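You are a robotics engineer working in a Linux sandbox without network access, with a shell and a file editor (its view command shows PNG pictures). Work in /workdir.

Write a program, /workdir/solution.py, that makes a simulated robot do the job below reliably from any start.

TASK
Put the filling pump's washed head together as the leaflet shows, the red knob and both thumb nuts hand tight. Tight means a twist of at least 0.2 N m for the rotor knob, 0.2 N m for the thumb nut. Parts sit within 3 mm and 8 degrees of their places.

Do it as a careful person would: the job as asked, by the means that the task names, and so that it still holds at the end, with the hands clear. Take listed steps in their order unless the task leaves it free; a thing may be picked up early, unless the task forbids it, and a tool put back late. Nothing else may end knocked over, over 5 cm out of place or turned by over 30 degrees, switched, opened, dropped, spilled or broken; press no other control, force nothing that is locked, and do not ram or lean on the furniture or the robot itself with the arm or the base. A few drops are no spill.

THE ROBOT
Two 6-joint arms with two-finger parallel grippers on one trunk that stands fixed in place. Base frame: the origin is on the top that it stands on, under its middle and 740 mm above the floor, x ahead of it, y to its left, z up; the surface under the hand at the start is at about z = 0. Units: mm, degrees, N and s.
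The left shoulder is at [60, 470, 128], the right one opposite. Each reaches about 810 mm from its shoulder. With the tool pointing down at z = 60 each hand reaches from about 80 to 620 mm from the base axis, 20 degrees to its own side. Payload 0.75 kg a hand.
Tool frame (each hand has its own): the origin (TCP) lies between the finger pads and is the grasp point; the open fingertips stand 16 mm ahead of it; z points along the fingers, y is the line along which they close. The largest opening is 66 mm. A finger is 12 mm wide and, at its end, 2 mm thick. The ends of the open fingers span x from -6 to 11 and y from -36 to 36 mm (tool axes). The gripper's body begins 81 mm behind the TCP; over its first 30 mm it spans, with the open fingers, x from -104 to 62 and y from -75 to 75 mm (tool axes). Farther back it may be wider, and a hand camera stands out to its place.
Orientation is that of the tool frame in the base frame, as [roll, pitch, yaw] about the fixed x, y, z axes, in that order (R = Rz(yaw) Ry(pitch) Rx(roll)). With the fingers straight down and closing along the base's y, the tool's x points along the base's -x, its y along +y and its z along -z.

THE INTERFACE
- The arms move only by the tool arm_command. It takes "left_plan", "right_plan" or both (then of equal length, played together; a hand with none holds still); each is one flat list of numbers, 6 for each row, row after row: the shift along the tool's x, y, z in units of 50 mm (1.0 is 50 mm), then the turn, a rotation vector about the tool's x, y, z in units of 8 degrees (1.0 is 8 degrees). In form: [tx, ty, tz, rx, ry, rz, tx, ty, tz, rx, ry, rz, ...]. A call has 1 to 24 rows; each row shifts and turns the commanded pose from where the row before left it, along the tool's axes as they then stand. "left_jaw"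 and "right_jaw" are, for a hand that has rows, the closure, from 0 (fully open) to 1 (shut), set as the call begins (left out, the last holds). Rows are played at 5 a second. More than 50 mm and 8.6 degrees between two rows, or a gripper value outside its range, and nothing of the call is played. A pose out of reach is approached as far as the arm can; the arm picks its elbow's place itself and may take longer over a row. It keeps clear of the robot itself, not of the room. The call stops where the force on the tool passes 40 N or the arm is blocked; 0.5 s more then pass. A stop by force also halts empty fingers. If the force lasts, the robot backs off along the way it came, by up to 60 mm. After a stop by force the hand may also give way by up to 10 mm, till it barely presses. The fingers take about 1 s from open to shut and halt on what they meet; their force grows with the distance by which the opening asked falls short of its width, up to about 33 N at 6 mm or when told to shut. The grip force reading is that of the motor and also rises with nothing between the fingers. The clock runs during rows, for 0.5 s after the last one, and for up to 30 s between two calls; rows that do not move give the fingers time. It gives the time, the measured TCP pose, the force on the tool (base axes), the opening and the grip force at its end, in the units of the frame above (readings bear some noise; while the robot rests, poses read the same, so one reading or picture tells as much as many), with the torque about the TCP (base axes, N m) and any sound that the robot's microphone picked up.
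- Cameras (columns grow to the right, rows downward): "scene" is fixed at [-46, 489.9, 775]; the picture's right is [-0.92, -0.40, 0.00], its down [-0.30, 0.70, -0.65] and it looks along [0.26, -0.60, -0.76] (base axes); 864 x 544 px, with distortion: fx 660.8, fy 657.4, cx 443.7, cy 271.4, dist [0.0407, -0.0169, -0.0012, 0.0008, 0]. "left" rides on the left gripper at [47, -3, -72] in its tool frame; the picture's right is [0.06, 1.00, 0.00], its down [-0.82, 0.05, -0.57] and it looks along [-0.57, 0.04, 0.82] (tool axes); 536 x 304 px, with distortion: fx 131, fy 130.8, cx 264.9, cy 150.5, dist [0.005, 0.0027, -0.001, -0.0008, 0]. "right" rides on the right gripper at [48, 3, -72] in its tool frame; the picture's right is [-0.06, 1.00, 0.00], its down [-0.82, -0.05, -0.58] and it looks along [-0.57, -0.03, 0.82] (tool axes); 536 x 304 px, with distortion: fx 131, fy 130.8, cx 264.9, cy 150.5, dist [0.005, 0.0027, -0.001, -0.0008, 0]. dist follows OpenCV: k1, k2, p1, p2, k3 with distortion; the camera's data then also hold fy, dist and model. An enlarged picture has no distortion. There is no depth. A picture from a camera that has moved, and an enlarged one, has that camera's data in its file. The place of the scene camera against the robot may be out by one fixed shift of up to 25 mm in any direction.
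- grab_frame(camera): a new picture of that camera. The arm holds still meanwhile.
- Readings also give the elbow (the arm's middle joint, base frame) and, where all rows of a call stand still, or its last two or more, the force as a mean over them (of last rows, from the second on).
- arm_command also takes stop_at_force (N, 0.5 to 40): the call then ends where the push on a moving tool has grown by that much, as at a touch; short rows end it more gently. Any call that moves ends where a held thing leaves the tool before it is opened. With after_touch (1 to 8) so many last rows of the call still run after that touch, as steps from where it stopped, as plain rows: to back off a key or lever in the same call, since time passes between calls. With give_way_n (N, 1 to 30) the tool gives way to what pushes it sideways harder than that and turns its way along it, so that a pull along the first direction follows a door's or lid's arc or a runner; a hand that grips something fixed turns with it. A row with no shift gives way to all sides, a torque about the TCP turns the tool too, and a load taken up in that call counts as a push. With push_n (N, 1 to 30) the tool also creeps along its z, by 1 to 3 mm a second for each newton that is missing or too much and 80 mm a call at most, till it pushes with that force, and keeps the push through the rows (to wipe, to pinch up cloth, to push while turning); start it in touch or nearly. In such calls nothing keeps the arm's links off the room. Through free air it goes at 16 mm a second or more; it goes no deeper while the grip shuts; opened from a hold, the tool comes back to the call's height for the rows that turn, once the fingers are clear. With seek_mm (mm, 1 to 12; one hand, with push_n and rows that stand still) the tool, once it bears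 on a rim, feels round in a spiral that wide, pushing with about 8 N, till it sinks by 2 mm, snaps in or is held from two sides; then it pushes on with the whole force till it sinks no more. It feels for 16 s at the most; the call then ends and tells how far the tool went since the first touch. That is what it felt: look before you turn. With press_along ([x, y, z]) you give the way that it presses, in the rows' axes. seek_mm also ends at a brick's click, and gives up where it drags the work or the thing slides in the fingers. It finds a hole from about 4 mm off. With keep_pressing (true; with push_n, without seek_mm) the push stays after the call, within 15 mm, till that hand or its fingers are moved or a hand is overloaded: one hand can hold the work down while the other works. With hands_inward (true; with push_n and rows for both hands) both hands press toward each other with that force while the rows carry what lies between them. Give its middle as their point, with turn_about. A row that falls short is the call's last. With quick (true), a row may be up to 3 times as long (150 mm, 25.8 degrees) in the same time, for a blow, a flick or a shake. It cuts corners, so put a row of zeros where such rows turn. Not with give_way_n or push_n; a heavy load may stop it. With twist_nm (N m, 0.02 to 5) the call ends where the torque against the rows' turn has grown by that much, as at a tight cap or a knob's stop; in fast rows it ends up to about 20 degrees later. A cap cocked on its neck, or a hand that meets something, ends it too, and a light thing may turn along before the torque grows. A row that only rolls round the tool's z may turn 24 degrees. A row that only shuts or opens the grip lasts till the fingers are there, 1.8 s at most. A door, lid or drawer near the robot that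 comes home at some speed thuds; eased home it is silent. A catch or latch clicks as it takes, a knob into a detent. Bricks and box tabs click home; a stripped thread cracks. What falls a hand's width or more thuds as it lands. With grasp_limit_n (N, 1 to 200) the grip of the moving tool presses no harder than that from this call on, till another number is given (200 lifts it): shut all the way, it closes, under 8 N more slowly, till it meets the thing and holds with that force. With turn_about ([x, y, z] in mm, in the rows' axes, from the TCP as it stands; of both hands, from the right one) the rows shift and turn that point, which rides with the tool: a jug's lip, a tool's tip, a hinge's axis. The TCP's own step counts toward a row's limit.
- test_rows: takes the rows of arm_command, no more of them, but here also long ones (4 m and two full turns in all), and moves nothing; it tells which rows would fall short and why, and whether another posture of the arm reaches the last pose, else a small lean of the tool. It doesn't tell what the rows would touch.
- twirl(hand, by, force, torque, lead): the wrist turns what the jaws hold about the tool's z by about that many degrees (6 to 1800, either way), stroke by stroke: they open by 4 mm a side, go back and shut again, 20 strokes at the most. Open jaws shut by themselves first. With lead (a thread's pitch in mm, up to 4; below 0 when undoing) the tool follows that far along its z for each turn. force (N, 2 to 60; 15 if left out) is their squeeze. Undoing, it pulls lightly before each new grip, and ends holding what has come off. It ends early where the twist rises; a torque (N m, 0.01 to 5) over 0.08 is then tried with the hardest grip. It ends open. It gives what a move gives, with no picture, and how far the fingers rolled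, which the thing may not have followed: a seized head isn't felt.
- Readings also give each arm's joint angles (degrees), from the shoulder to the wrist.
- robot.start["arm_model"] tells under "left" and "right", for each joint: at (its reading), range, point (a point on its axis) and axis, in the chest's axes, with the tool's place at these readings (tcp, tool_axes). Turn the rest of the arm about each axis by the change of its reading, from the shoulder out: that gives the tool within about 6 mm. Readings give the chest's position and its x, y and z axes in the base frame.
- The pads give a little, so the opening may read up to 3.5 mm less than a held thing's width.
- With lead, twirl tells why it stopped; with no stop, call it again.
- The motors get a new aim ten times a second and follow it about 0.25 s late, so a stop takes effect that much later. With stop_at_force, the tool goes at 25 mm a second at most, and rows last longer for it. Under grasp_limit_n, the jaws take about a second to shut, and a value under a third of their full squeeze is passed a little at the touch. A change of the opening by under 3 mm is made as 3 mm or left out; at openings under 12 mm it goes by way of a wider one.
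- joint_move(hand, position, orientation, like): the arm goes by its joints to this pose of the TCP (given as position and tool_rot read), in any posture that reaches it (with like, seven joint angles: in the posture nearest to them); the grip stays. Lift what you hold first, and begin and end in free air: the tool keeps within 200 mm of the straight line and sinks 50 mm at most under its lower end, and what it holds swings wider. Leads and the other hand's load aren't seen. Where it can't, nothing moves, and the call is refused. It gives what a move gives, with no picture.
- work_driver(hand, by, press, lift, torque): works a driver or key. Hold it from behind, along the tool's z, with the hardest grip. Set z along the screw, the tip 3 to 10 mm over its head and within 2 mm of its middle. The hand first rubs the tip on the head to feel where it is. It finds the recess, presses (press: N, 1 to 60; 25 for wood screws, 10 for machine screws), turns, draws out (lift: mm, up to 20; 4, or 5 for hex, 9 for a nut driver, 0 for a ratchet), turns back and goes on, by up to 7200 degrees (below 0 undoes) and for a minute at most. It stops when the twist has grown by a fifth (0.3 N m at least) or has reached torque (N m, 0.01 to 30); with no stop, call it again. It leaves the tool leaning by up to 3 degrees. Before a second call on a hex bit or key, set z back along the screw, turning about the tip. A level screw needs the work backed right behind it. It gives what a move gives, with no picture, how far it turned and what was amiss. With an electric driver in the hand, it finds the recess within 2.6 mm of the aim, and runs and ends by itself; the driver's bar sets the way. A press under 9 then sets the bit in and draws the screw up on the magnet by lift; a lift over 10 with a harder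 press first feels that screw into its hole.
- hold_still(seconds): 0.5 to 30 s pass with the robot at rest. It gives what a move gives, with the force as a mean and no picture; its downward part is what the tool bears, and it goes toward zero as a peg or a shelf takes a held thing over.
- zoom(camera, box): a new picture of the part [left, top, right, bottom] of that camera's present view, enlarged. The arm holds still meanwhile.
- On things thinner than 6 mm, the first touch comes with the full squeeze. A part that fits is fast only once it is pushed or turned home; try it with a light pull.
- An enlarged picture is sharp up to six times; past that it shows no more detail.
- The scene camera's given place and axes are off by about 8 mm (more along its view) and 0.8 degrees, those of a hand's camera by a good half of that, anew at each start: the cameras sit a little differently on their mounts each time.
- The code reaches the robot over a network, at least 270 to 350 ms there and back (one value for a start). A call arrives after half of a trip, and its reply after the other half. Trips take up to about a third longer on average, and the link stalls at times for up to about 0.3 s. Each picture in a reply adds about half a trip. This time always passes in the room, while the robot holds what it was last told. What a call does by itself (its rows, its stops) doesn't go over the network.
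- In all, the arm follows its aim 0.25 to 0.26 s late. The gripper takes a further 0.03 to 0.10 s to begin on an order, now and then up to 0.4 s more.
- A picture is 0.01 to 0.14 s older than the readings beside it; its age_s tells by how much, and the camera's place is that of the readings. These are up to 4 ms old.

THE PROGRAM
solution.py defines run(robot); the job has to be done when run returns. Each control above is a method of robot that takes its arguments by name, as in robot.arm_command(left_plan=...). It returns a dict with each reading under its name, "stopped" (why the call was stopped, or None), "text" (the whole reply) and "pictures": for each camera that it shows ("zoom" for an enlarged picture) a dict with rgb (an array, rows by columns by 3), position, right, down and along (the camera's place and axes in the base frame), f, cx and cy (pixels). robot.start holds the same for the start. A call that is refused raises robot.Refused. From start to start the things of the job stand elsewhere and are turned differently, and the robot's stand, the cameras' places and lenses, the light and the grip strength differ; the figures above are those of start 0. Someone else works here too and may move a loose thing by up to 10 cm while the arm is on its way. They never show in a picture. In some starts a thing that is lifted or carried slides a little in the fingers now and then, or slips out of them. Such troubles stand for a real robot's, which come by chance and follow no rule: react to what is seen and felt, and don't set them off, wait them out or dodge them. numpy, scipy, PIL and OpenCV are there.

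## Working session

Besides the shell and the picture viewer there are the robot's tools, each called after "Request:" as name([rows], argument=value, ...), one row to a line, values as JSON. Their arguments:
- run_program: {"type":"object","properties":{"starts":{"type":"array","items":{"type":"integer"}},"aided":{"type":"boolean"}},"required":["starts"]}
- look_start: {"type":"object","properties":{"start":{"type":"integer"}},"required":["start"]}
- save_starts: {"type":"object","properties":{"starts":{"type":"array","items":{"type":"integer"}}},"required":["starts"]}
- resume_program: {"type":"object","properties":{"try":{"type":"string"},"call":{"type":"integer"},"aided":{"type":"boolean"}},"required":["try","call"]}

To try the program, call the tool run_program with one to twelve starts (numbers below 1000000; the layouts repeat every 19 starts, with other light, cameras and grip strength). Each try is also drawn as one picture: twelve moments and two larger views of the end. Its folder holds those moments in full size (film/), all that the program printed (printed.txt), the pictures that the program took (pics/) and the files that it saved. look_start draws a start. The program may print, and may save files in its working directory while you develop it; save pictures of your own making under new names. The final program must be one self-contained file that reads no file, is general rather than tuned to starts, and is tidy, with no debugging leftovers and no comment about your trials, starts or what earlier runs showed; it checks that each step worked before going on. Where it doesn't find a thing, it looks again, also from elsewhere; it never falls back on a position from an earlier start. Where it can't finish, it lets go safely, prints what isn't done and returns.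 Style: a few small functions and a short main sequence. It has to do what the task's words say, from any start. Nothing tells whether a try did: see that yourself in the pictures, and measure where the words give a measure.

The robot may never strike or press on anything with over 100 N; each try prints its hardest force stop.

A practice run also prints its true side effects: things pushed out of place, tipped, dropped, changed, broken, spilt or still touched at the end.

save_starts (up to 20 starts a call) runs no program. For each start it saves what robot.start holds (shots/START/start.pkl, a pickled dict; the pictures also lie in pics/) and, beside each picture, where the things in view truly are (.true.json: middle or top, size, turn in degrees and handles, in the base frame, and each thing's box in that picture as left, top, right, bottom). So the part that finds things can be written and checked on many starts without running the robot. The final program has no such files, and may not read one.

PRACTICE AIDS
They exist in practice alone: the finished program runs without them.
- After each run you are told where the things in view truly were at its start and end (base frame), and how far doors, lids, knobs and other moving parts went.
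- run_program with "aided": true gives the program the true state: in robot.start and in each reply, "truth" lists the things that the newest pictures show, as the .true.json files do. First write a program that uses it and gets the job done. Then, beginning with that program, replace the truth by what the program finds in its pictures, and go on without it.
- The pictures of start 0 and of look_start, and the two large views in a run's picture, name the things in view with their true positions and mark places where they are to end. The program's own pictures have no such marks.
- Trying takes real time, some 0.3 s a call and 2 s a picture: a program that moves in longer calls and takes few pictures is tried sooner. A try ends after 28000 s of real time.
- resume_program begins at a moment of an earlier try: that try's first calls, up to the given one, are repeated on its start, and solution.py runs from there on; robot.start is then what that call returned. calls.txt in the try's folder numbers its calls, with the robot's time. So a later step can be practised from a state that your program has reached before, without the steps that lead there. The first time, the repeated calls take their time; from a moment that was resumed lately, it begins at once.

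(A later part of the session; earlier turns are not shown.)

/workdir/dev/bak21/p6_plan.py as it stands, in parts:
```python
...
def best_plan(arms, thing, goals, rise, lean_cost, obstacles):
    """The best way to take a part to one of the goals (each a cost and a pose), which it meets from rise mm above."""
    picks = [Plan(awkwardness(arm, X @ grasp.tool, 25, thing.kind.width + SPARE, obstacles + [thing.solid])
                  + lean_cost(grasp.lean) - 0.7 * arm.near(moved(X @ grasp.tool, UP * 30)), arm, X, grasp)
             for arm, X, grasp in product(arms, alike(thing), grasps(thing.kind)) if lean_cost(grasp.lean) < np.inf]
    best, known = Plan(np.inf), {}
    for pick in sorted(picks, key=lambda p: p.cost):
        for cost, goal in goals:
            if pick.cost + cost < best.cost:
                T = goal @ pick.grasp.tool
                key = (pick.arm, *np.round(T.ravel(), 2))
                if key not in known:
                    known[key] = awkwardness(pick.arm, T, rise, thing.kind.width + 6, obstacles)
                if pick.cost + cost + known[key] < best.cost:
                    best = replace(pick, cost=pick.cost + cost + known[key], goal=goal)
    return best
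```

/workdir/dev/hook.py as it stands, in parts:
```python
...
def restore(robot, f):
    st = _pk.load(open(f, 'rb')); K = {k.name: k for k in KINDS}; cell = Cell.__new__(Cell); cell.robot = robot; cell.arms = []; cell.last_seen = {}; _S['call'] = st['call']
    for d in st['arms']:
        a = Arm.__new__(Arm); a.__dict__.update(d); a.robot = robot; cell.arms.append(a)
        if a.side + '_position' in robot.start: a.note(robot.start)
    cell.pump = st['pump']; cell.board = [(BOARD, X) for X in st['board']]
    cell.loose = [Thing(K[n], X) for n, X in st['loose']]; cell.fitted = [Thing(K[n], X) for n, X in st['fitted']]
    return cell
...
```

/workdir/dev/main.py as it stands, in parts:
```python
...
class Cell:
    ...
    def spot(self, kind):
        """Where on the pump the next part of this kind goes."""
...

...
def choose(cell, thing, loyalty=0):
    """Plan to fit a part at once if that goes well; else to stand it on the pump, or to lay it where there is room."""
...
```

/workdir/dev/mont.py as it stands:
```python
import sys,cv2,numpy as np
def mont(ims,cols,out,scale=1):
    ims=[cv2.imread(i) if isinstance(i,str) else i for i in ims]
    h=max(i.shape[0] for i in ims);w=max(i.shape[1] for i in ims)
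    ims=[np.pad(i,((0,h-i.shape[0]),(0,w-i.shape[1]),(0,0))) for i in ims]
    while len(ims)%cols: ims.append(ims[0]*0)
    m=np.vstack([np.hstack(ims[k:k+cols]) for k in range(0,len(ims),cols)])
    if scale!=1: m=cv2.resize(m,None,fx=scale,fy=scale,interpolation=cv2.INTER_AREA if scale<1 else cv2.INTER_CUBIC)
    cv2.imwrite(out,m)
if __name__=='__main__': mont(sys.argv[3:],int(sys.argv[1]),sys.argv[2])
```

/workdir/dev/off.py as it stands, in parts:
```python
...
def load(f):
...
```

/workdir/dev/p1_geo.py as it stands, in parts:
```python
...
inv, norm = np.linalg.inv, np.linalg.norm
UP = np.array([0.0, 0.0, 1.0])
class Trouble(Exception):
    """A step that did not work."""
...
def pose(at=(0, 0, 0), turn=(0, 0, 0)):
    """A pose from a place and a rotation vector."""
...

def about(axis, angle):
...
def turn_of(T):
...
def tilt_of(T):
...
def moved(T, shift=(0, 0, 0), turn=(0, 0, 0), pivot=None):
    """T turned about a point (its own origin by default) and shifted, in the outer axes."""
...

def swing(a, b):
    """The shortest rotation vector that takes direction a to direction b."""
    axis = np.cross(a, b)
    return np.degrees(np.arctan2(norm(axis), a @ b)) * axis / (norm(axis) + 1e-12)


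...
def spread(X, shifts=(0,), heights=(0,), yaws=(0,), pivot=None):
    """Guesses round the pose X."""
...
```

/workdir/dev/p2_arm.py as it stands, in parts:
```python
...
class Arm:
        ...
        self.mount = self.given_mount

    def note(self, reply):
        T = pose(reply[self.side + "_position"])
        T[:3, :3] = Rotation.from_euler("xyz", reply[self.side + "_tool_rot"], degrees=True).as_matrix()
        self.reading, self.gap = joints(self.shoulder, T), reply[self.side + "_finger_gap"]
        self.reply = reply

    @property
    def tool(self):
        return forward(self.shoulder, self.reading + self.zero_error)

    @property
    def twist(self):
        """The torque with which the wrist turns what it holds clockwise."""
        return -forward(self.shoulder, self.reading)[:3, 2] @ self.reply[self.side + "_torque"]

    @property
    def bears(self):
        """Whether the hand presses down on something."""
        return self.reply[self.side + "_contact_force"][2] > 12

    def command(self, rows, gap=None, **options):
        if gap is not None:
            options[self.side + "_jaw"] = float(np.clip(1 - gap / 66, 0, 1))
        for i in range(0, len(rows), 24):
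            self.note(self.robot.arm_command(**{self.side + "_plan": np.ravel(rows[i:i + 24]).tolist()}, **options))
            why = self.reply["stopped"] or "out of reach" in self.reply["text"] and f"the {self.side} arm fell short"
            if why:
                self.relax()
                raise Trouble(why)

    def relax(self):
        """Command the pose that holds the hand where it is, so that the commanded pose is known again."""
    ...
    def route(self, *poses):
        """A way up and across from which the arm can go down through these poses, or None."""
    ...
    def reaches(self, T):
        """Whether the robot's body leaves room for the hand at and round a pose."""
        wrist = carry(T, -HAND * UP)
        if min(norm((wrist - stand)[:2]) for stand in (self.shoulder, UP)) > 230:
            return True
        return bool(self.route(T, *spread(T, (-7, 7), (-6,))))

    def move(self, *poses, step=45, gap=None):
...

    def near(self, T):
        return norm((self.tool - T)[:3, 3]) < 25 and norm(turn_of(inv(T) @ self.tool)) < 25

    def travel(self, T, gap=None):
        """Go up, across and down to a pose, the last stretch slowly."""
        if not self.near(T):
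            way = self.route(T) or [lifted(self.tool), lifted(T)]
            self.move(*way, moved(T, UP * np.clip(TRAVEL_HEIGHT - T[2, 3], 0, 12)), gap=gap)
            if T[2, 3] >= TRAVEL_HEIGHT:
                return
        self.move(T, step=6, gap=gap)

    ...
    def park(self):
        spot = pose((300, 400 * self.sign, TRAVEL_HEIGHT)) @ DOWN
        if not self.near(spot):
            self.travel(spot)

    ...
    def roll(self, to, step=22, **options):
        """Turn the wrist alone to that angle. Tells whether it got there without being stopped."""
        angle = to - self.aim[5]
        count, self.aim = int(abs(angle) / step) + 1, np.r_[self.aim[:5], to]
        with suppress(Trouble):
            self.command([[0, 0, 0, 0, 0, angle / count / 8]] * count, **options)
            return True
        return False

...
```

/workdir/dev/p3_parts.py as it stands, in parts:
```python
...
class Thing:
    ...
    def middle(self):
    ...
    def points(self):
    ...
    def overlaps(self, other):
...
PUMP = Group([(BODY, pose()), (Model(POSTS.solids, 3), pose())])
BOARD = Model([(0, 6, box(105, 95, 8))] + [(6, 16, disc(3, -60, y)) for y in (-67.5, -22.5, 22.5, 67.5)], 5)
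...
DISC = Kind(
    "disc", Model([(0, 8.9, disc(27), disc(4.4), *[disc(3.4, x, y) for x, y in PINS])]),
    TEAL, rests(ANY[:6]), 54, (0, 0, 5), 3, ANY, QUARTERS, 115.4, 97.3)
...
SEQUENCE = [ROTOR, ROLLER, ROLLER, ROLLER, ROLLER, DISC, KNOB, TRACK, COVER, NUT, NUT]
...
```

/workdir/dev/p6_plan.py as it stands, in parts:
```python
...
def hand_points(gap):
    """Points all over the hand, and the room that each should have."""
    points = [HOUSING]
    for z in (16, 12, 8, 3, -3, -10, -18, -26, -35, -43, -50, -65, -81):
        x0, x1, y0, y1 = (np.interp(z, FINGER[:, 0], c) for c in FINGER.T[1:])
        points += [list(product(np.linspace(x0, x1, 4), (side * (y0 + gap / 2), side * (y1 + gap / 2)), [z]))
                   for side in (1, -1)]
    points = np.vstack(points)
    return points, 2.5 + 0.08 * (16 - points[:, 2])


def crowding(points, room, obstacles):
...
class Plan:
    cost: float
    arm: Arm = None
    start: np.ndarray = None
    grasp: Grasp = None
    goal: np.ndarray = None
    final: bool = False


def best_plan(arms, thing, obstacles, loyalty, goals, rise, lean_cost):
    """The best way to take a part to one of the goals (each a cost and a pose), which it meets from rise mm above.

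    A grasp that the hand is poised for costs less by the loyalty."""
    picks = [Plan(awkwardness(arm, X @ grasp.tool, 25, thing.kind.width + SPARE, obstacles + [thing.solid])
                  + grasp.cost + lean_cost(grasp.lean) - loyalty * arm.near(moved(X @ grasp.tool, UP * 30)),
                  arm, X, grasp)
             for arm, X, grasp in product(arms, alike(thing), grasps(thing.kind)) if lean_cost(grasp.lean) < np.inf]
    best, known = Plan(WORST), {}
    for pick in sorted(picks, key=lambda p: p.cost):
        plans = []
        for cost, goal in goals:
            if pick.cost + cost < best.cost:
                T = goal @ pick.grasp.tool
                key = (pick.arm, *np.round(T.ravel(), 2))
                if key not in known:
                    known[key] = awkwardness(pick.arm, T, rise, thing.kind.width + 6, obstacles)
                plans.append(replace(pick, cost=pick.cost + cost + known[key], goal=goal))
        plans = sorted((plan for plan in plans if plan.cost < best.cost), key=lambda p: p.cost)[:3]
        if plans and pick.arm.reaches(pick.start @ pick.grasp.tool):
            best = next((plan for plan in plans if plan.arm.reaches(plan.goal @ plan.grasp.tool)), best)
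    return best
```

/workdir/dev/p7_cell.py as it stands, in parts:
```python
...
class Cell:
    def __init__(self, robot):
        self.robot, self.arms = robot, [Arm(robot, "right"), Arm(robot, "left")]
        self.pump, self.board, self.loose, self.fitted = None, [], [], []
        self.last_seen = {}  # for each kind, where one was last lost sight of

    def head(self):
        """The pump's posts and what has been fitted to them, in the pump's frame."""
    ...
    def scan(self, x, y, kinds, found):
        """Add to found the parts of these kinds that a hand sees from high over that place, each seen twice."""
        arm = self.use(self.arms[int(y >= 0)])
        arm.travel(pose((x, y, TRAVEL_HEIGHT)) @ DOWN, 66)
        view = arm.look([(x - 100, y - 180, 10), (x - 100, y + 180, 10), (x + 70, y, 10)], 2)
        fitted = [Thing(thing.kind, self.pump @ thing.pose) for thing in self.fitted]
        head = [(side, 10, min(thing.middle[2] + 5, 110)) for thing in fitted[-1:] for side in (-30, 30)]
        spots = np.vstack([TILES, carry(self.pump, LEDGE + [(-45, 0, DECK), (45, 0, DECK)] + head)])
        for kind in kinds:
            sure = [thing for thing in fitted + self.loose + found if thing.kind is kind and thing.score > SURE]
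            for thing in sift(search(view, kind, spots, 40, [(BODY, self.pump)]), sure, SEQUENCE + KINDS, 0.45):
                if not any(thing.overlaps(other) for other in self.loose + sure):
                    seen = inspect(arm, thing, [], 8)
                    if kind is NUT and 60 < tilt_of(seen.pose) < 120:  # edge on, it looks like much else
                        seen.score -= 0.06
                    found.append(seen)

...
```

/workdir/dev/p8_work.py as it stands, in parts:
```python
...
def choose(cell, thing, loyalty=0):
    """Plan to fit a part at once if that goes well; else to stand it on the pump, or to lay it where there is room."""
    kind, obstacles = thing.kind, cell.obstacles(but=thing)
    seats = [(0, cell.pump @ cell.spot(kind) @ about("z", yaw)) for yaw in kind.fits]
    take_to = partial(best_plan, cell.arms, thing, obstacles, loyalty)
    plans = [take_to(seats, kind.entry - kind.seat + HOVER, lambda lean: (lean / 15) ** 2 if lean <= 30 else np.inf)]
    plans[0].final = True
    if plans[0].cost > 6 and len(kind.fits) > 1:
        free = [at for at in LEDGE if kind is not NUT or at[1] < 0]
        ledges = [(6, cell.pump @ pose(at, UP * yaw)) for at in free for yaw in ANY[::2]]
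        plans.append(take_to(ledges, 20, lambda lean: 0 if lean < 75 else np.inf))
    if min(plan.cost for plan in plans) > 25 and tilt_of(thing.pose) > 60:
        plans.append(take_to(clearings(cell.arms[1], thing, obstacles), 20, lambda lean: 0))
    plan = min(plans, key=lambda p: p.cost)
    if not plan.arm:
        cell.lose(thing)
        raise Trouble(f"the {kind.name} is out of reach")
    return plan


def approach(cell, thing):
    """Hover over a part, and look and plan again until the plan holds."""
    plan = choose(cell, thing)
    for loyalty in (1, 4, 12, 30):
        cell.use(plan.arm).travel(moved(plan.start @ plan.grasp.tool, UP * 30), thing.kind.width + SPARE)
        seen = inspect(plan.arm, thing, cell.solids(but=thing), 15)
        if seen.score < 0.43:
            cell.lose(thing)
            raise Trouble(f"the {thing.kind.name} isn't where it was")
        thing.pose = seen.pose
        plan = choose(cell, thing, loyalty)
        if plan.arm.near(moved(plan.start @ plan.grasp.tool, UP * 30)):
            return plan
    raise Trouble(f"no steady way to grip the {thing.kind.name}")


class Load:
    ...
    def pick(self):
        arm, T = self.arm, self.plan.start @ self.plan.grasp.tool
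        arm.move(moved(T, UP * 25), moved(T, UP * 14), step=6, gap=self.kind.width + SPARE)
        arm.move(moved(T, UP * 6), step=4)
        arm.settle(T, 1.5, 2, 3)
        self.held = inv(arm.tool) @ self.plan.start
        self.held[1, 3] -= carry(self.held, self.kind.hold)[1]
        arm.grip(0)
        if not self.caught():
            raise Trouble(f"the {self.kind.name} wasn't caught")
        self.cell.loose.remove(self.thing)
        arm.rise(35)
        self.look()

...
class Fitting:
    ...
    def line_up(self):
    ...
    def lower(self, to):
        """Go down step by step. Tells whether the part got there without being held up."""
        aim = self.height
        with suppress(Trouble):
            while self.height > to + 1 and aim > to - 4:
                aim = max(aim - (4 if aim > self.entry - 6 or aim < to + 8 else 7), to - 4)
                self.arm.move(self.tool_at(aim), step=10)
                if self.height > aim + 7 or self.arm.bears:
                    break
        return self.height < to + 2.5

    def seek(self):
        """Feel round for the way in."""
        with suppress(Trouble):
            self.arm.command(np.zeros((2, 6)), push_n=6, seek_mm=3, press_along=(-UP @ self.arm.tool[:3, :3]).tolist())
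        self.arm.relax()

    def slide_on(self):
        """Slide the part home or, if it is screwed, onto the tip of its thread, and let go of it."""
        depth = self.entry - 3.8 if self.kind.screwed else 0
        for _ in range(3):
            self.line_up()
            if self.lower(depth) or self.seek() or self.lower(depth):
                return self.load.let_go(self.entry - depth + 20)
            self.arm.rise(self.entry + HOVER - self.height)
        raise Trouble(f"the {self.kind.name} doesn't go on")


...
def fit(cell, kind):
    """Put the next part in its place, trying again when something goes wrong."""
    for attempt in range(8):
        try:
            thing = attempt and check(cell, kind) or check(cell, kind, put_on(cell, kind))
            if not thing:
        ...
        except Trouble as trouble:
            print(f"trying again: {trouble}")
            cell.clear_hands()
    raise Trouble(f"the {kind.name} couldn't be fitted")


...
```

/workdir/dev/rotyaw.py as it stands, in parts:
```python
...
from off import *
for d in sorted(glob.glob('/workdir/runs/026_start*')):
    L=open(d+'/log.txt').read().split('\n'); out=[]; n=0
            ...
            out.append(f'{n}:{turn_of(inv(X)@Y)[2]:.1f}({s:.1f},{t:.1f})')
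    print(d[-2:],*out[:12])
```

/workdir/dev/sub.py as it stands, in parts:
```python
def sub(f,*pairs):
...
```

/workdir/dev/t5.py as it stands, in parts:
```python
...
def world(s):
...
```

```bash
cd /workdir; sed -i "s/print(d\[-2:\],\*out\[:12\])/print(d[-2:],*out[-5:])/; s#026_start\*'#026_start4[125]'#" dev/rotyaw.py; (cd dev; python3 rotyaw.py); for d in runs/026_start*; do echo -n "$(basename $d) "; grep BOARD $d/log.txt; done; cd runs/026_start46; n=$(grep BOARD log.txt | awk '{print $1}'); python3 ../../dev/mont.py 2 /tmp/m.png $(printf "v%03d.jpg" ${n#v}) v100.jpg
```

```text
41 5:2.2(0.7,0.7) 5:2.4(0.7,0.7) 5:3.3(0.2,0.4) 5:2.0(0.4,0.4) 5:1.3(0.7,0.3)
42 4:-2.7(0.7,0.6) 4:-2.1(0.7,0.7) 5:-1.4(0.4,0.4) 5:-1.2(0.5,0.4) 5:-1.2(0.6,0.4)
45 3:-1.0(0.5,0.5) 3:-0.7(0.6,0.6) 4:-1.0(0.7,0.6) 4:-1.0(0.7,0.6) 4:-1.6(0.7,0.6)
026_start38     v12 BOARD 0.58 n200 at [225.  163.8   7.6] tilt 0.1 yaw 0.2
026_start39     v12 BOARD 0.72 n200 at [223.1 266.6   8.1] tilt 0.1 yaw 1.0
026_start40     v13 BOARD 0.69 n198 at [226.7 166.6   7.9] tilt 0.0 yaw 0.8
026_start41     v12 BOARD 0.52 n205 at [219.6 162.8   7.3] tilt 0.0 yaw -0.5
026_start42     v12 BOARD 0.55 n214 at [219.9 165.3   7.8] tilt 0.0 yaw 0.8
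026_start43     v12 BOARD 0.67 n202 at [225.5 162.7   8.3] tilt 0.0 yaw 0.0
026_start44     v12 BOARD 0.64 n205 at [222.8 214.7   7.7] tilt 0.0 yaw -0.0
026_start45     v12 BOARD 0.50 n213 at [216.8 165.6   7.8] tilt 0.1 yaw 1.1
026_start46     v12 BOARD 0.66 n213 at [327.5 212.5   8.6] tilt 0.0 yaw 0.5
026_start47     v12 BOARD 0.53 n187 at [172.2 164.2   9. ] tilt 0.0 yaw 0.4
026_start48     v12 BOARD 0.70 n206 at [268.4 165.8   7.5] tilt 0.0 yaw 0.5
026_start49     v12 BOARD 0.61 n201 at [223.4 165.9   8.1] tilt 0.1 yaw 0.3
```

View /tmp/m.png

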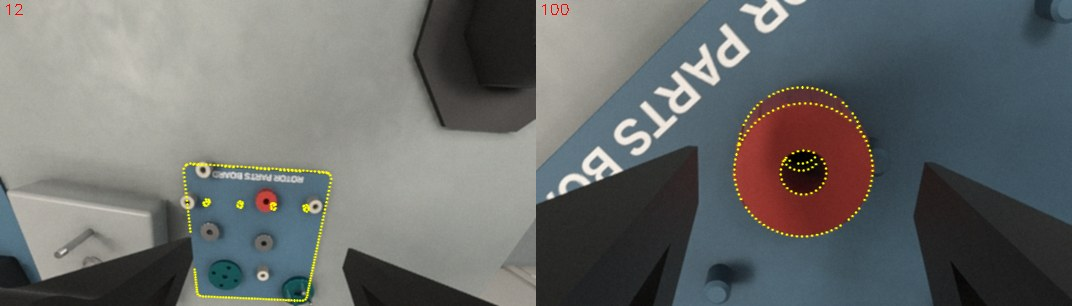

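```bash
cd /workdir/dev && python3 - <<'EOF'
from sub import sub
sub('p1_geo.py',
 ("""def swing(a, b):""", """def close(A, B):
    return norm((A - B)[:3, 3]) < 25 and norm(turn_of(inv(A) @ B)) < 25


def swing(a, b):"""))
sub('p2_arm.py',
 ("""            why = self.reply["stopped"] or "out of reach" in self.reply["text"] and f"the {self.side} arm fell short"
            if why:
                self.relax()
                raise Trouble(why)
""", """            why = self.reply["stopped"] or "out of reach" in self.reply["text"] and f"the {self.side} arm fell short"
            if why:
                self.relax()
                if np.any(rows):
                    raise Trouble(why)
"""),
 ("""        return bool(self.route(T, *spread(T, (-7, 7), (-6,))))
""", """        return all(self.route(T, *spread(T, (-7, 7), heights)) for heights in ((-6,), (20, 45)))
"""),
 ("""    def near(self, T):
        return norm((self.tool - T)[:3, 3]) < 25 and norm(turn_of(inv(T) @ self.tool)) < 25

""", ""),
 ("if not self.near(T):", "if not close(self.tool, T):"),
 ("if not self.near(spot):", "if not close(self.tool, spot):"),
 ('"""Whether the robot\'s body leaves room for the hand at and round a pose."""', '"""Whether the robot\'s body leaves room for the hand at, round and over a pose."""'))
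sub('p6_plan.py',
 ("""    points = np.vstack(points)
    return points, 2.5 + 0.08 * (16 - points[:, 2])
""", """    points = np.vstack(points)
    closing = list(product(np.linspace(-3, 10, 5), (gap / 2 - 3.5, 3.5 - gap / 2), (15, 10)))
    return np.vstack([points, closing]), np.r_[2.5 + 0.08 * (16 - points[:, 2]), np.ones(len(closing))]
"""),
 ('''"""Points all over the hand, and the room that each should have."""''', '''"""Points all over the hand and where its fingertips close, and the room that each should have."""'''),
 ("def best_plan(arms, thing, obstacles, loyalty, goals, rise, lean_cost):", "def best_plan(arms, thing, obstacles, bias, goals, rise, lean_cost):"),
 ("""from rise mm above.

    A grasp that the hand is poised for costs less by the loyalty.\"\"\"
""", """from rise mm above.\"\"\"
"""),
 ("""                  + grasp.cost + lean_cost(grasp.lean) - loyalty * arm.near(moved(X @ grasp.tool, UP * 30)),
                  arm, X, grasp)
""", """                  + grasp.cost + lean_cost(grasp.lean) + bias(arm, X @ grasp.tool), arm, X, grasp)
"""),
 ("""    final: bool = False
""", """    final: bool = False

    @property
    def tool(self):
        return self.start @ self.grasp.tool
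"""),
 ("pick.arm.reaches(pick.start @ pick.grasp.tool)", "pick.arm.reaches(pick.tool)"))
sub('p7_cell.py',
 ("""        self.last_seen = {}  # for each kind, where one was last lost sight of
""", """        self.last_seen = {}  # for each kind, where one was last lost sight of
        self.chosen, self.failed = pose(), []  # the tool's pose in the latest grasp, and in those that came to nothing
"""),
 ("""        for kind in kinds:
            sure""", """        leaflet = max(X[0, 3] for _, X in [(PUMP, self.pump)] + self.board) + 175  # its drawings look like parts
        for kind in kinds:
            sure"""),
 ("""                if not any(thing.overlaps(other) for other in self.loose + sure):
""", """                if thing.middle[0] < leaflet and not any(map(thing.overlaps, self.loose + sure)):
"""))
sub('p8_work.py',
 ("""    \"\"\"Plan to fit a part at once if that goes well; else to stand it on the pump, or to lay it where there is room.\"\"\"
""", """    \"\"\"Plan to fit a part at once if that goes well; else to stand it on the pump, or to lay it where there is room.

    A grasp that the hand is poised for costs less by the loyalty; one that has failed costs more.\"\"\"
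    def bias(arm, T):
        return 12 * sum(close(T, failed) for failed in cell.failed) - loyalty * close(arm.tool, moved(T, UP * 30))

"""),
 ("partial(best_plan, cell.arms, thing, obstacles, loyalty)", "partial(best_plan, cell.arms, thing, obstacles, bias)"),
 ("""is out of reach")
    return plan
""", """is out of reach")
    cell.chosen = plan.tool
    return plan
"""),
 ("travel(moved(plan.start @ plan.grasp.tool, UP * 30), thing", "travel(moved(plan.tool, UP * 30), thing"),
 ("if plan.arm.near(moved(plan.start @ plan.grasp.tool, UP * 30)):", "if close(plan.arm.tool, moved(plan.tool, UP * 30)):"),
 ("arm, T = self.arm, self.plan.start @ self.plan.grasp.tool", "arm, T = self.arm, self.plan.tool"),
 ("""    @property
    def height(self):
        \"\"\"How far the part is over its seat.\"\"\"
        return (self.load.pose - self.cell.pump @ self.spot)[2, 3]
""", """    @property
    def offset(self):
        \"\"\"Where the part is from its seat.\"\"\"
        return (self.load.pose - self.cell.pump @ self.spot)[:3, 3]

    @property
    def height(self):
        return self.offset[2]
"""),
 ("""        return self.height < to + 2.5
""", """        askew = max(norm(self.offset[:2]) - 1, 0) * self.kind.screwed  # then it may only lean on the thread's tip
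        return self.height < to + 2.5 - 2 * askew
"""),
 ("""        with suppress(Trouble):
            self.arm.command(np.zeros((2, 6)), push_n=6, seek_mm=3, press_along=(-UP @ self.arm.tool[:3, :3]).tolist())
""", """        self.arm.command(np.zeros((2, 6)), push_n=6, seek_mm=3, press_along=(-UP @ self.arm.tool[:3, :3]).tolist())
"""),
 ("""        for _ in range(3):
            self.line_up()
""", """        for turn in (0, 2.5, -5):
            self.spot = self.spot @ about("z", turn * (self.kind is DISC))  # the rotor has some play on its shaft
            self.line_up()
"""),
 ("""            print(f"trying again: {trouble}")
""", """            print(f"trying again: {trouble}")
            cell.failed.append(cell.chosen)
"""),
 ("""    for attempt in range(8):
""", """    cell.failed = []
    for attempt in range(8):
"""))
sub('hook.py', ("cell.last_seen = {};", "cell.last_seen = {}; cell.chosen = pose(); cell.failed = [];"))
EOF
./build.sh; grep -n "near(" p[0-9]_*.py; awk 'length > 120 {print FILENAME": "FNR": "length}' p[0-9]_*.py; cat t5.py | head -40
```

```text
from off import *
class A:
    def __init__(s,side): s.side=side; s.shoulder=np.array([60,470 if side=='left' else -470,128])
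arms=[A('right'),A('left')]
def world(s):
    T=truth(s); t=[t for t in T if t['name']=='filling pump'][0]; pump=pose((*t['centre'][:2],0),UP*t['yaw'])
    t=[t for t in T if t['name']=='rotor parts board'][0]; board=pose((*t['centre'][:2],0),UP*(t['yaw']+90))
    try: seen=pickle.load(open(f'/tmp/things{s}.pkl','rb'))
    except OSError: seen=[]
    things=[]
    for t in T:
        if t['name'] not in NAMES: continue
        k=NAMES[t['name']]; g=tguesses(t); c=np.array(t['centre'])
        if t['tilt']>80:
            m=[X for n,X in seen if n==k.name and norm(carry(X,k.model.middle)-c)<18]
            ax=m[0][:3,2] if m else about('z',t['yaw'])[:3,0]
            X=max(g,key=lambda X:X[:3,2]@ax); X=moved(X,UP*.4)
        else: X=max(g,key=lambda X:min(BOARD.distance(carry(inv(board)@X,k.model.points)).min(),carry(X,k.model.points)[:,2].min()))
        things.append(Thing(k,X))
    return pump,board,things
SPOTS=[(x,y) for x in (-55,0,55) for y in (-57,57)]
if __name__=='__main__':
  for s in map(int,sys.argv[1:]):
    pump,board,things=world(s); fitted=[]; line=[]; t0=time.time()
    for k in SEQUENCE:
        th=[t for t in things if t.kind is k][0]; things.remove(th)
        obs=[(STANDS,pose()),(BODY,pump),(POSTS,pump),(BOARD,board)]+[t.solid for t in things+fitted]
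        n=sum(t.kind is k for t in fitted); xy=PINS[n] if k is ROLLER else STUDS[n] if k is NUT else (0,0)
        goals=[(0,pump@pose((*xy,k.seat),UP*y)) for y in k.fits]
        lc=lambda l:(l/15)**2 if l<=(4 if k.screwed else 30) else np.inf
        p=best_plan(arms,th,goals,k.entry-k.seat+HOVER,lc,obs); txt=f'{p.arm.side[0]}{p.grasp.lean}:{p.cost:.0f}' if p.arm else '-'
        if p.cost>6:
            sg=[(0,pump@pose((x,y,DECK),UP*yaw)) for x,y in SPOTS for yaw in ANY[::2] if k is not NUT or y<0]
            q=best_plan(arms,th,sg,20,lambda l:0,obs) if k not in(TRACK,COVER) else Plan(np.inf)
            if q.arm:
                r=best_plan(arms,Thing(k,q.goal),goals,k.entry-k.seat+HOVER,lc,obs)
                txt+=f'({q.arm.side[0]}{q.grasp.lean}:{q.cost:.0f}>'+(f'{r.arm.side[0]}{r.grasp.lean}:{r.cost:.0f})' if r.arm else '-)')
        line.append(k.name[-3:]+('*' if tilt_of(th.pose)>60 else '')+' '+txt); fitted.append(Thing(k,goals[0][1]))
    print(s,*line,round(time.time()-t0),'s',sep=' ')
```

```bash
cd /workdir/dev && cat > t6.py <<'EOF'
from t5 import *
class B(A):
    tool=pose()
    def reaches(s,T): return True
for s in map(int,sys.argv[1:]):
    pump,board,things=world(s); c=Cell.__new__(Cell); c.arms=[B('right'),B('left')]; c.pump=pump; c.board=[(BOARD,board)]; c.loose=things; c.fitted=[]; c.failed=[]; c.last_seen={}
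    line=[]
    for k in SEQUENCE:
        th=[t for t in c.loose if t.kind is k][0]; txt=k.name[-3:]+'*'*bool(tilt_of(th.pose)>60)
        for i in range(4):
            try: p=choose(c,th)
            except Trouble: txt+=' FAIL'; c.loose.append(th); break
            txt+=f" {p.arm.side[0]}{'B'*bool(p.grasp.cost)}{p.grasp.lean}:{p.cost:.0f}"
            if p.final: break
            th.pose=p.goal
        c.loose.remove(th); c.fitted.append(Thing(k,c.spot(k))); line.append(txt)
    print(s,*line,sep=' | ',flush=True)
EOF
time (python3 t6.py 0 1 2 3 4 5 6 7 8 9 > /tmp/a.txt & python3 t6.py 10 11 12 13 14 15 16 17 18 > /tmp/b.txt; wait); cat /tmp/a.txt /tmp/b.txt
```

```text
Traceback (most recent call last):
  File "/workdir/dev/t6.py", line 11, in <module>
    try: p=choose(c,th)
           ~~~~~~^^^^^^
  File "/workdir/dev/main.py", line 1030, in choose
    plans = [take_to(seats, kind.entry - kind.seat + HOVER, lambda lean: (lean / 15) ** 2 if lean <= 30 else np.inf)]
             ~~~~~~~^^^^^^^^^^^^^^^^^^^^^^^^^^^^^^^^^^^^^^^^^^^^^^^^^^^^^^^^^^^^^^^^^^^^^^^^^^^^^^^^^^^^^^^^^^^^^^^^
  File "/workdir/dev/main.py", line 863, in best_plan
    picks = [Plan(awkwardness(arm, X @ grasp.tool, 25, thing.kind.width + SPARE, obstacles + [thing.solid])
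                  ~~~~~~~~~~~^^^^^^^^^^^^^^^^^^^^^^^^^^^^^^^^^^^^^^^^^^^^^^^^^^^^^^^^^^^^^^^^^^^^^^^^^^^^^^
  File "/workdir/dev/main.py", line 810, in awkwardness
    if T[2, 2] > -0.3 or (wrist[0] < 65 and wrist[1] * arm.sign < 90):
                                                       ^^^^^^^^
AttributeError: 'B' object has no attribute 'sign'
Traceback (most recent call last):
  File "/workdir/dev/t6.py", line 11, in <module>
    try: p=choose(c,th)
           ~~~~~~^^^^^^
  File "/workdir/dev/main.py", line 1035, in choose
    plans.append(take_to(ledges, 20, lambda lean: 0 if lean < 75 else np.inf))
                 ~~~~~~~^^^^^^^^^^^^^^^^^^^^^^^^^^^^^^^^^^^^^^^^^^^^^^^^^^^^^
  File "/workdir/dev/main.py", line 863, in best_plan
    picks = [Plan(awkwardness(arm, X @ grasp.tool, 25, thing.kind.width + SPARE, obstacles + [thing.solid])
                  ~~~~~~~~~~~^^^^^^^^^^^^^^^^^^^^^^^^^^^^^^^^^^^^^^^^^^^^^^^^^^^^^^^^^^^^^^^^^^^^^^^^^^^^^^
  File "/workdir/dev/main.py", line 810, in awkwardness
    if T[2, 2] > -0.3 or (wrist[0] < 65 and wrist[1] * arm.sign < 90):
                                                       ^^^^^^^^
AttributeError: 'B' object has no attribute 'sign'

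real	0m1.208s
user	0m1.827s
sys	0m0.064s
```

```bash
cd /workdir/dev && sed -i "s/def __init__(s,side): s.side=side;/def __init__(s,side): s.side=side; s.sign=1 if side=='left' else -1;/" t5.py; time (python3 t6.py 0 1 2 3 4 5 6 7 8 9 > /tmp/a.txt & python3 t6.py 10 11 12 13 14 15 16 17 18 > /tmp/b.txt; wait); cat /tmp/a.txt /tmp/b.txt
```

```text
0 | tor l10:2 | ler* l50:12 r0:0 | ler l0:6 r10:1 | ler* l70:14 r10:1 | ler l10:1 | isc l10:1 | nob l10:1 | ack r0:0 | ver r0:2 | nut l20:3 | nut l0:0
1 | tor l0:0 | ler l20:10 l0:0 | ler l10:2 | ler* l50:11 l10:1 | ler l10:1 | isc l0:0 | nob l0:0 | ack rB10:12 | ver r20:3 | nut l0:0 | nut l0:0
2 | tor l10:1 | ler l10:2 | ler r10:1 | ler* l60:13 r10:1 | ler l10:1 | isc l10:1 | nob* l50:14 r0:0 | ack rB0:9 | ver rB10:9 | nut l20:4 | nut l0:0
3 | tor l10:1 | ler l10:2 | ler l0:6 r10:1 | ler l10:2 | ler l10:1 | isc l10:1 | nob r0:0 | ack r20:10 | ver r0:0 | nut l20:3 | nut l0:0
4 | tor l10:1 | ler l10:2 | ler* l50:13 r10:1 | ler* l70:14 r10:1 | ler l10:1 | isc l10:1 | nob l10:1 | ack r0:0 | ver r0:0 | nut l20:3 | nut l10:1
5 | tor l10:1 | ler* l60:14 r0:0 | ler* l80:40 l70:14 r10:1 | ler* l50:17 r10:1 | ler l10:1 | isc l10:1 | nob l10:1 | ack r0:0 | ver r0:0 | nut l20:5 | nut l0:0
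6 | tor l0:0 | ler l0:0 | ler l10:1 | ler l10:2 | ler l10:1 | isc l0:0 | nob* l40:12 r0:0 | ack r0:0 | ver r0:0 | nut l10:1 | nut l0:1
7 | tor l10:1 | ler r10:1 | ler l10:4 | ler l20:3 | ler l10:1 | isc l10:2 | nob l10:1 | ack rB0:8 | ver r0:0 | nut l20:3 | nut l0:0
8 | tor l10:1 | ler l10:2 | ler l10:1 | ler l10:1 | ler r20:3 | isc l10:1 | nob l10:1 | ack r20:13 | ver r20:4 | nut l10:1 | nut l0:0
9 | tor l0:0 | ler l0:0 | ler l10:1 | ler l10:2 | ler* l70:20 r10:3 | isc l0:0 | nob l0:0 | ack r0:0 | ver r0:0 | nut l10:1 | nut l0:0
10 | tor l10:1 | ler l10:3 | ler r20:3 | ler* l60:12 r10:1 | ler* l50:12 r10:1 | isc l10:1 | nob l10:1 | ack r0:0 | ver rB0:8 | nut l20:5 | nut l0:0
11 | tor l10:1 | ler r0:1 | ler* l50:12 r10:1 | ler l10:2 | ler l10:1 | isc l10:1 | nob l10:1 | ack rB0:9 | ver r0:0 | nut l20:3 | nut l0:0
12 | tor l10:1 | ler* l50:12 r0:0 | ler l10:2 | ler l10:2 | ler l10:1 | isc l10:1 | nob* l70:14 r0:0 | ack r0:0 | ver rB0:9 | nut r0:0 | nut l0:0
13 | tor l0:0 | ler l0:0 | ler* l60:12 r10:1 | ler l0:5 | ler r10:3 | isc l0:0 | nob l0:0 | ack r20:10 | ver r10:1 | nut l0:0 | nut l10:2
14 | tor l10:1 | ler* l50:17 r0:0 | ler l10:4 | ler l10:2 | ler r10:1 | isc l10:1 | nob l10:1 | ack r0:0 | ver r0:0 | nut l20:3 | nut l0:0
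15 | tor l10:2 | ler l0:0 | ler* l60:13 r10:1 | ler l0:6 r10:1 | ler r10:1 | isc l10:1 | nob l10:1 | ack r10:1 | ver r0:0 | nut l10:2 | nut l20:3
16 | tor l0:1 | ler r10:2 | ler* l50:12 r10:1 | ler l10:2 | ler l10:1 | isc l10:1 | nob l10:1 | ack r0:0 | ver r0:0 | nut l20:3 | nut l10:2
17 | tor l20:3 | ler* l50:12 r0:0 | ler r20:5 | ler r20:6 | ler l20:3 | isc l20:3 | nob l20:3 | ack r10:1 | ver r10:2 | nut l10:1 | nut r10:5
18 | tor l0:0 | ler l0:0 | ler l10:1 | ler l10:1 | ler l10:3 | isc l0:0 | nob* l90:19 l60:12 l0:0 | ack rB0:9 | ver rB0:8 | nut l0:0 | nut l0:0
real	0m29.512s
user	0m54.673s
sys	0m0.108s
```

```bash
cd /workdir; for s in 38 41 42 46 40 45 49; do echo "== $s"; sed -n '/===== track/,/FITTED track/p' runs/026_start$s/log.txt | grep -E 'plan .*final|lined|lowered|SOUGHT|pump |Group|held|CHECK' | sed -E 's/ +/ /g; s/ at \[.*//; s/z -?[0-9.]+$//' | tr '\n' ';' | cut -c1-1500; echo; done
```

```text
== 38
 plan right 0 0.0 final; v135 Group 0.46 n677; pump right [-1.6 -0.1 0. ] 0.5 ; plan right 0 0.0 final; plan right 0 -1.0 final; held [ 0.1 -1. 1.6] [0.3 0.2 0.2] 21.6; held [-0. -1. 1.4] [0. 0.1 0.2] 21.6; v139 Group 0.51 n322; pump right [ 0.2 0.1 -0. ] -0.8 ; held [-0. -1. 1.4] [0.1 0.1 0.2] 21.6; v141 Group 0.49 n305; pump right [-0.1 0.2 -0. ] -0.5 ; lined [-0.1 -0.6 64. ] turn [-0.1 0. -0.2]; lowered False [-1.5 6.4 39.7] turn [ 0.3 1. -0. ]; SOUGHT [ 1.5 5.7 35. ] turn [ 0.4 -3.9 0.6]; lowered False [-0.6 5.9 35.2] turn [0.6 0.5 0.7]; held [ 0.3 -0.1 1.8] [-17.6 -1.3 -0.4] 21.6; v143 Group 0.45 n306; pump right [ 0.3 -0.3 0. ] 1.3 ; held [0.2 0. 0.4] [-15.7 -0.3 0. ] 21.6; v145 Group 0.64 n112; pump right [0.2 0.1 0. ] -0.3 ; lined [-0.1 0.2 66. ] turn [ 0. -0. -0.1]; lowered True [-0.3 0.6 0.7] turn [ 0.2 0.1 -0.1]; v146 Group 0.54 n138; pump right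 [-0.2 0.1 0. ] -0.4 ; CHECK track (array([ 0.4, -0.7, 0.5]), np.float64(0.8), np.float64(0.6));

== 41
 plan right 10 0.8 final; v149 Group 0.44 n707; pump right [ 0.8 0. -0. ] -0.1 ; plan right 10 0.8 final; plan right 10 -0.2 final; held [-0. -0. 2.2] [-0. -0.1 0.1] 21.4; held [-0.1 -0.1 2.4] [ 0.1 -0. 0.2] 21.4; v153 Group 0.50 n362; pump right [-2.1 -0.6 0. ] 1.8 ; held [-0. -0. 2.3] [ 0.1 -0. 0.2] 21.4; v155 Group 0.47 n357; pump right [-0. 0. 0.] -0.1 ; lined [ 0.4 0.1 65.1] turn [-0. -0.1 -0. ]; lowered False [ 0.2 3.3 55.8] turn [0.4 0.8 1. ]; #583 852.1 R=2 push_n=6 seek_mm=3 | [289.5, -50.3, 110.5] F [-1.6, -4.6, -3.9] M [0.24, -0.2, 0.04] g 21.4 30.0 STOP the right tool went since the first touch: [-5.0, -1.1, -47.5] / stopped in row 2 (right hand): it sank and bears again, or is held from two sides; the commanded pose is now the measured one; SOUGHT [0.4 3.4 2.3] turn [6.7 1.9 0.4]; lowered False [0.1 0.2 4.4] turn [0.3 0.4 0. ]; held [-0.1 -0.2 2.5] [-1.9 -0.6 -1. ] 21.4; v157 Group 0.50 n359; pump right [0.3 0. 0. ] 0.1 ; held [-0.2 -0.2 2.4] [-2. -0.6 -1. ] 21.4; v159 Group 0.49 n337; pump right [-0.1 -0. 0. ] 0.0 ; lined [ 0.2 0.2 65.4] turn [-0.1 -0. 0. ]; lowered False [-1.6 2.7 58.1] turn [0.7 1.3 0.7]; #600 873.3 R=2 push_n=6 seek_mm=3 | [289.0, -51.1, 129.3] F [-0.7, -3.1, -2.1] M [0.11, -0.03, 0.01] g 21.8 30.1 STOP the right tool went since the first touch: [-4.2, -2.8, -31.6] / stopped in row 2 (right hand): it sank and bears again, or is held from two sides; the commanded pose is now the measured one; SOUGHT [-1.6 2.5 21.3] turn [ 5.8 3.5 -0.8]; lowere

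== 42
 plan right 0 0.0 final; v133 Group 0.50 n697; pump right [-1.7 -0.1 0. ] 1.0 ; plan right 0 0.0 final; plan right 0 -1.0 final; held [-0. 1. -0.7] [ 0.2 0.3 -0.3] 21.6; held [ 0.1 0.8 -0.6] [ 0.3 0.2 -0.5] 21.6; v137 Group 0.57 n407; pump right [-0.3 0.2 0. ] -1.1 ; held [ 0.1 0.8 -0.6] [ 0.3 0.2 -0.5] 21.6; v139 Group 0.56 n409; pump right [-0.1 0.2 0. ] -0.5 ; lined [ 0.6 0.8 67.6] turn [-0.1 -0.3 0.4]; lowered False [-0.8 6.2 38.1] turn [0.5 1.1 0.4]; SOUGHT [-1.2 6.7 35.9] turn [0.2 0.2 0.7]; lowered False [-1.6 7.3 36.8] turn [1. 1.7 0.5]; held [ 0.1 0.3 -0.4] [-17.3 -0.1 0.2] 21.6; v141 Group 0.57 n424; pump right [-0.1 -0.1 0. ] 0.1 ; held [ 0.1 0.3 -0.4] [-17.3 -0.2 0.1] 21.6; v143 Group 0.66 n280; pump right [ 0.2 -0.3 0. ] 0.6 ; lined [ 0.6 -0.4 66.4] turn [-0.1 -0.2 0.1]; lowered True [-0.5 -0.3 1. ] turn [-0.1 -0.1 0.3]; v144 Group 0.55 n367; pump right [ 0.1 -0.1 0. ] 0.9 ; CHECK track (array([-0.9, -0.5, 0. ]), np.float64(0.8), np.float64(0.4));

== 46
 plan right 20 13.7 final; v127 Group 0.62 n667; pump right [ 1.4 -0.7 -0.1] 0.3 ; plan right 20 13.7 final; plan right 20 12.7 final; held [ 0.3 -1.3 -0.5] [0.1 0.1 0. ] 21.7; held [ 0.1 -1.2 -0.7] [-0.1 0. 0.1] 21.7; v131 Group 0.81 n96; pump right [ 0.6 -0.4 -0. ] -0.9 ; held [ 0.1 -1.2 -0.7] [-0. 0. 0.1] 21.7; v133 Group 0.84 n100; pump right [ 0. 0.1 -0. ] -0.1 ; lined [ 0.2 -0.5 65.9] turn [-0.2 0.2 0.2]; lowered False [ 0.7 1.5 56.7] turn [ 1.1 -1.1 0.4]; #527 801.4 R=2 push_n=6 seek_mm=3 | [349.9, 68.0, 162.1] F [1.4, 3.7, 1.9] M [-0.21, -0.24, -0.09] g 22.3 22.2 STOP the right tool went since the first touch: [-0.2, 7.3, -6.3] / stopped in row 2 (right hand): it sank and bears again, or is held from two sides; the commanded pose is now the measured one; SOUGHT [ 0.7 14.3 40.5] turn [ 7.8 -0.7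 3. ]; lowered False [-0.7 10.6 43.4] turn [ 2.7 -1.2 0.7]; held [-2.6 -3. -6.4] [-3.6 1.1 1.3] 21.7; v135 Group 0.69 n105; pump right [-0.1 -0.1 -0. ] -0.1 ; held [ 0.1 -5.7 -4.3] [-6.2 0. 0.2] 21.7; v137 Group 0.83 n78; pump right [ 0. -0. -0.] 0.0 ; lined [-0. 0.3 65.8] turn [-0. 0. -0.]; lowered True [-1. 0.6 0.3] turn [ 0. -0. 0.2]; v138 Group 0.78 n19; pump right [ 0. -0. -0.] 0.0 ; CHECK track (array([-0.7, -0. , -0. ]), np.float64(0.81), np.float64(0.6));

== 40
 plan right BEHIND 10 11.8 final; v134 Group 0.56 n625; pump right [ 0.9 0.7 -0. ] 1.4 ; plan right BEHIND 10 11.8 final; plan right BEHIND 10 10.8 final; held [-0.2 -0.4 0.8] [-0.9 -0.2 0.2] 21.6; held [ 0.1 -0.4 0.8] [-0.9 -0.3 0. ] 21.6; v138 Group 0.00 n0; pump right [-0. -0. 0.] 0.0 ; held [-0.2 -0.4 0.8] [-0.9 -0.3 0.2] 21.6; v140 Group 0.46 n15; pump right [-0. -0. 0.] 0.0 ; lined [-0.1 -0.3 65.9] turn [-0.2 0.1 -0.2]; lowered True [ 0.4 -0.2 0.6] turn [0.1 0.3 0.3]; v141 Group 0.43 n352; pump right [ 0.1 0.7 -0. ] 1.7 ; CHECK track (array([ 0.5, -1.2, -0.5]), np.float64(0.71), np.float64(0.8));

== 45
 plan right BEHIND 0 8.0 final; v132 Group 0.49 n706; pump right [-0.3 0.4 -0. ] -0.1 ; plan right BEHIND 0 8.0 final; plan right BEHIND 0 7.0 final; held [-0.3 0.7 1. ] [-0.4 0.3 -0.3] 21.6; held [-0. 1. 1.2] [-0.5 0.6 -0.5] 21.6; v136 Group 0.53 n19; pump right [-0. -0. 0.] 0.0 ; held [-0. 1. 1.2] [-0.5 0.7 -0.5] 21.6; v138 Group 0.25 n26; pump right [-0. -0. 0.] 0.0 ; lined [-0.8 -0.4 65.3] turn [-0. 0.3 0.1]; lowered True [-0.1 -0.1 0.8] turn [-0. 0.1 0.3]; v139 Group 0.45 n319; pump right [-0.3 0.5 0. ] -1.8 ; CHECK track (array([ 0.4, -0.5, 0.1]), np.float64(0.76), np.float64(0.4));

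== 49
 plan right 20 10.5 final; v137 Group 0.42 n682; pump right [-1.6 -0.6 -0. ] -0.4 ; plan right 20 10.5 final; plan right 20 9.5 final; held [ 0.1 -0.2 0.1] [0.1 0. 0.2] 21.6; held [ 0.1 -0.2 0.1] [0.4 0.1 0.1] 21.6; v141 Group 0.62 n118; pump right [-0.2 0.3 -0. ] -0.1 ; held [ 0.1 -0.2 0.1] [0.4 0.1 0.1] 21.6; v143 Group 0.61 n118; pump right [-0.1 -0.1 -0. ] -0.0 ; lined [-0.1 -0.3 66.2] turn [-0. 0.1 0.1]; lowered True [0. 0.2 0.9] turn [-0.2 0. -0.2]; v144 Group 0.53 n150; pump right [ 0.4 -0.2 0. ] 0.2 ; CHECK track (array([-0.7, -0.8, 0.3]), np.float64(0.82), np.float64(0.3));
```

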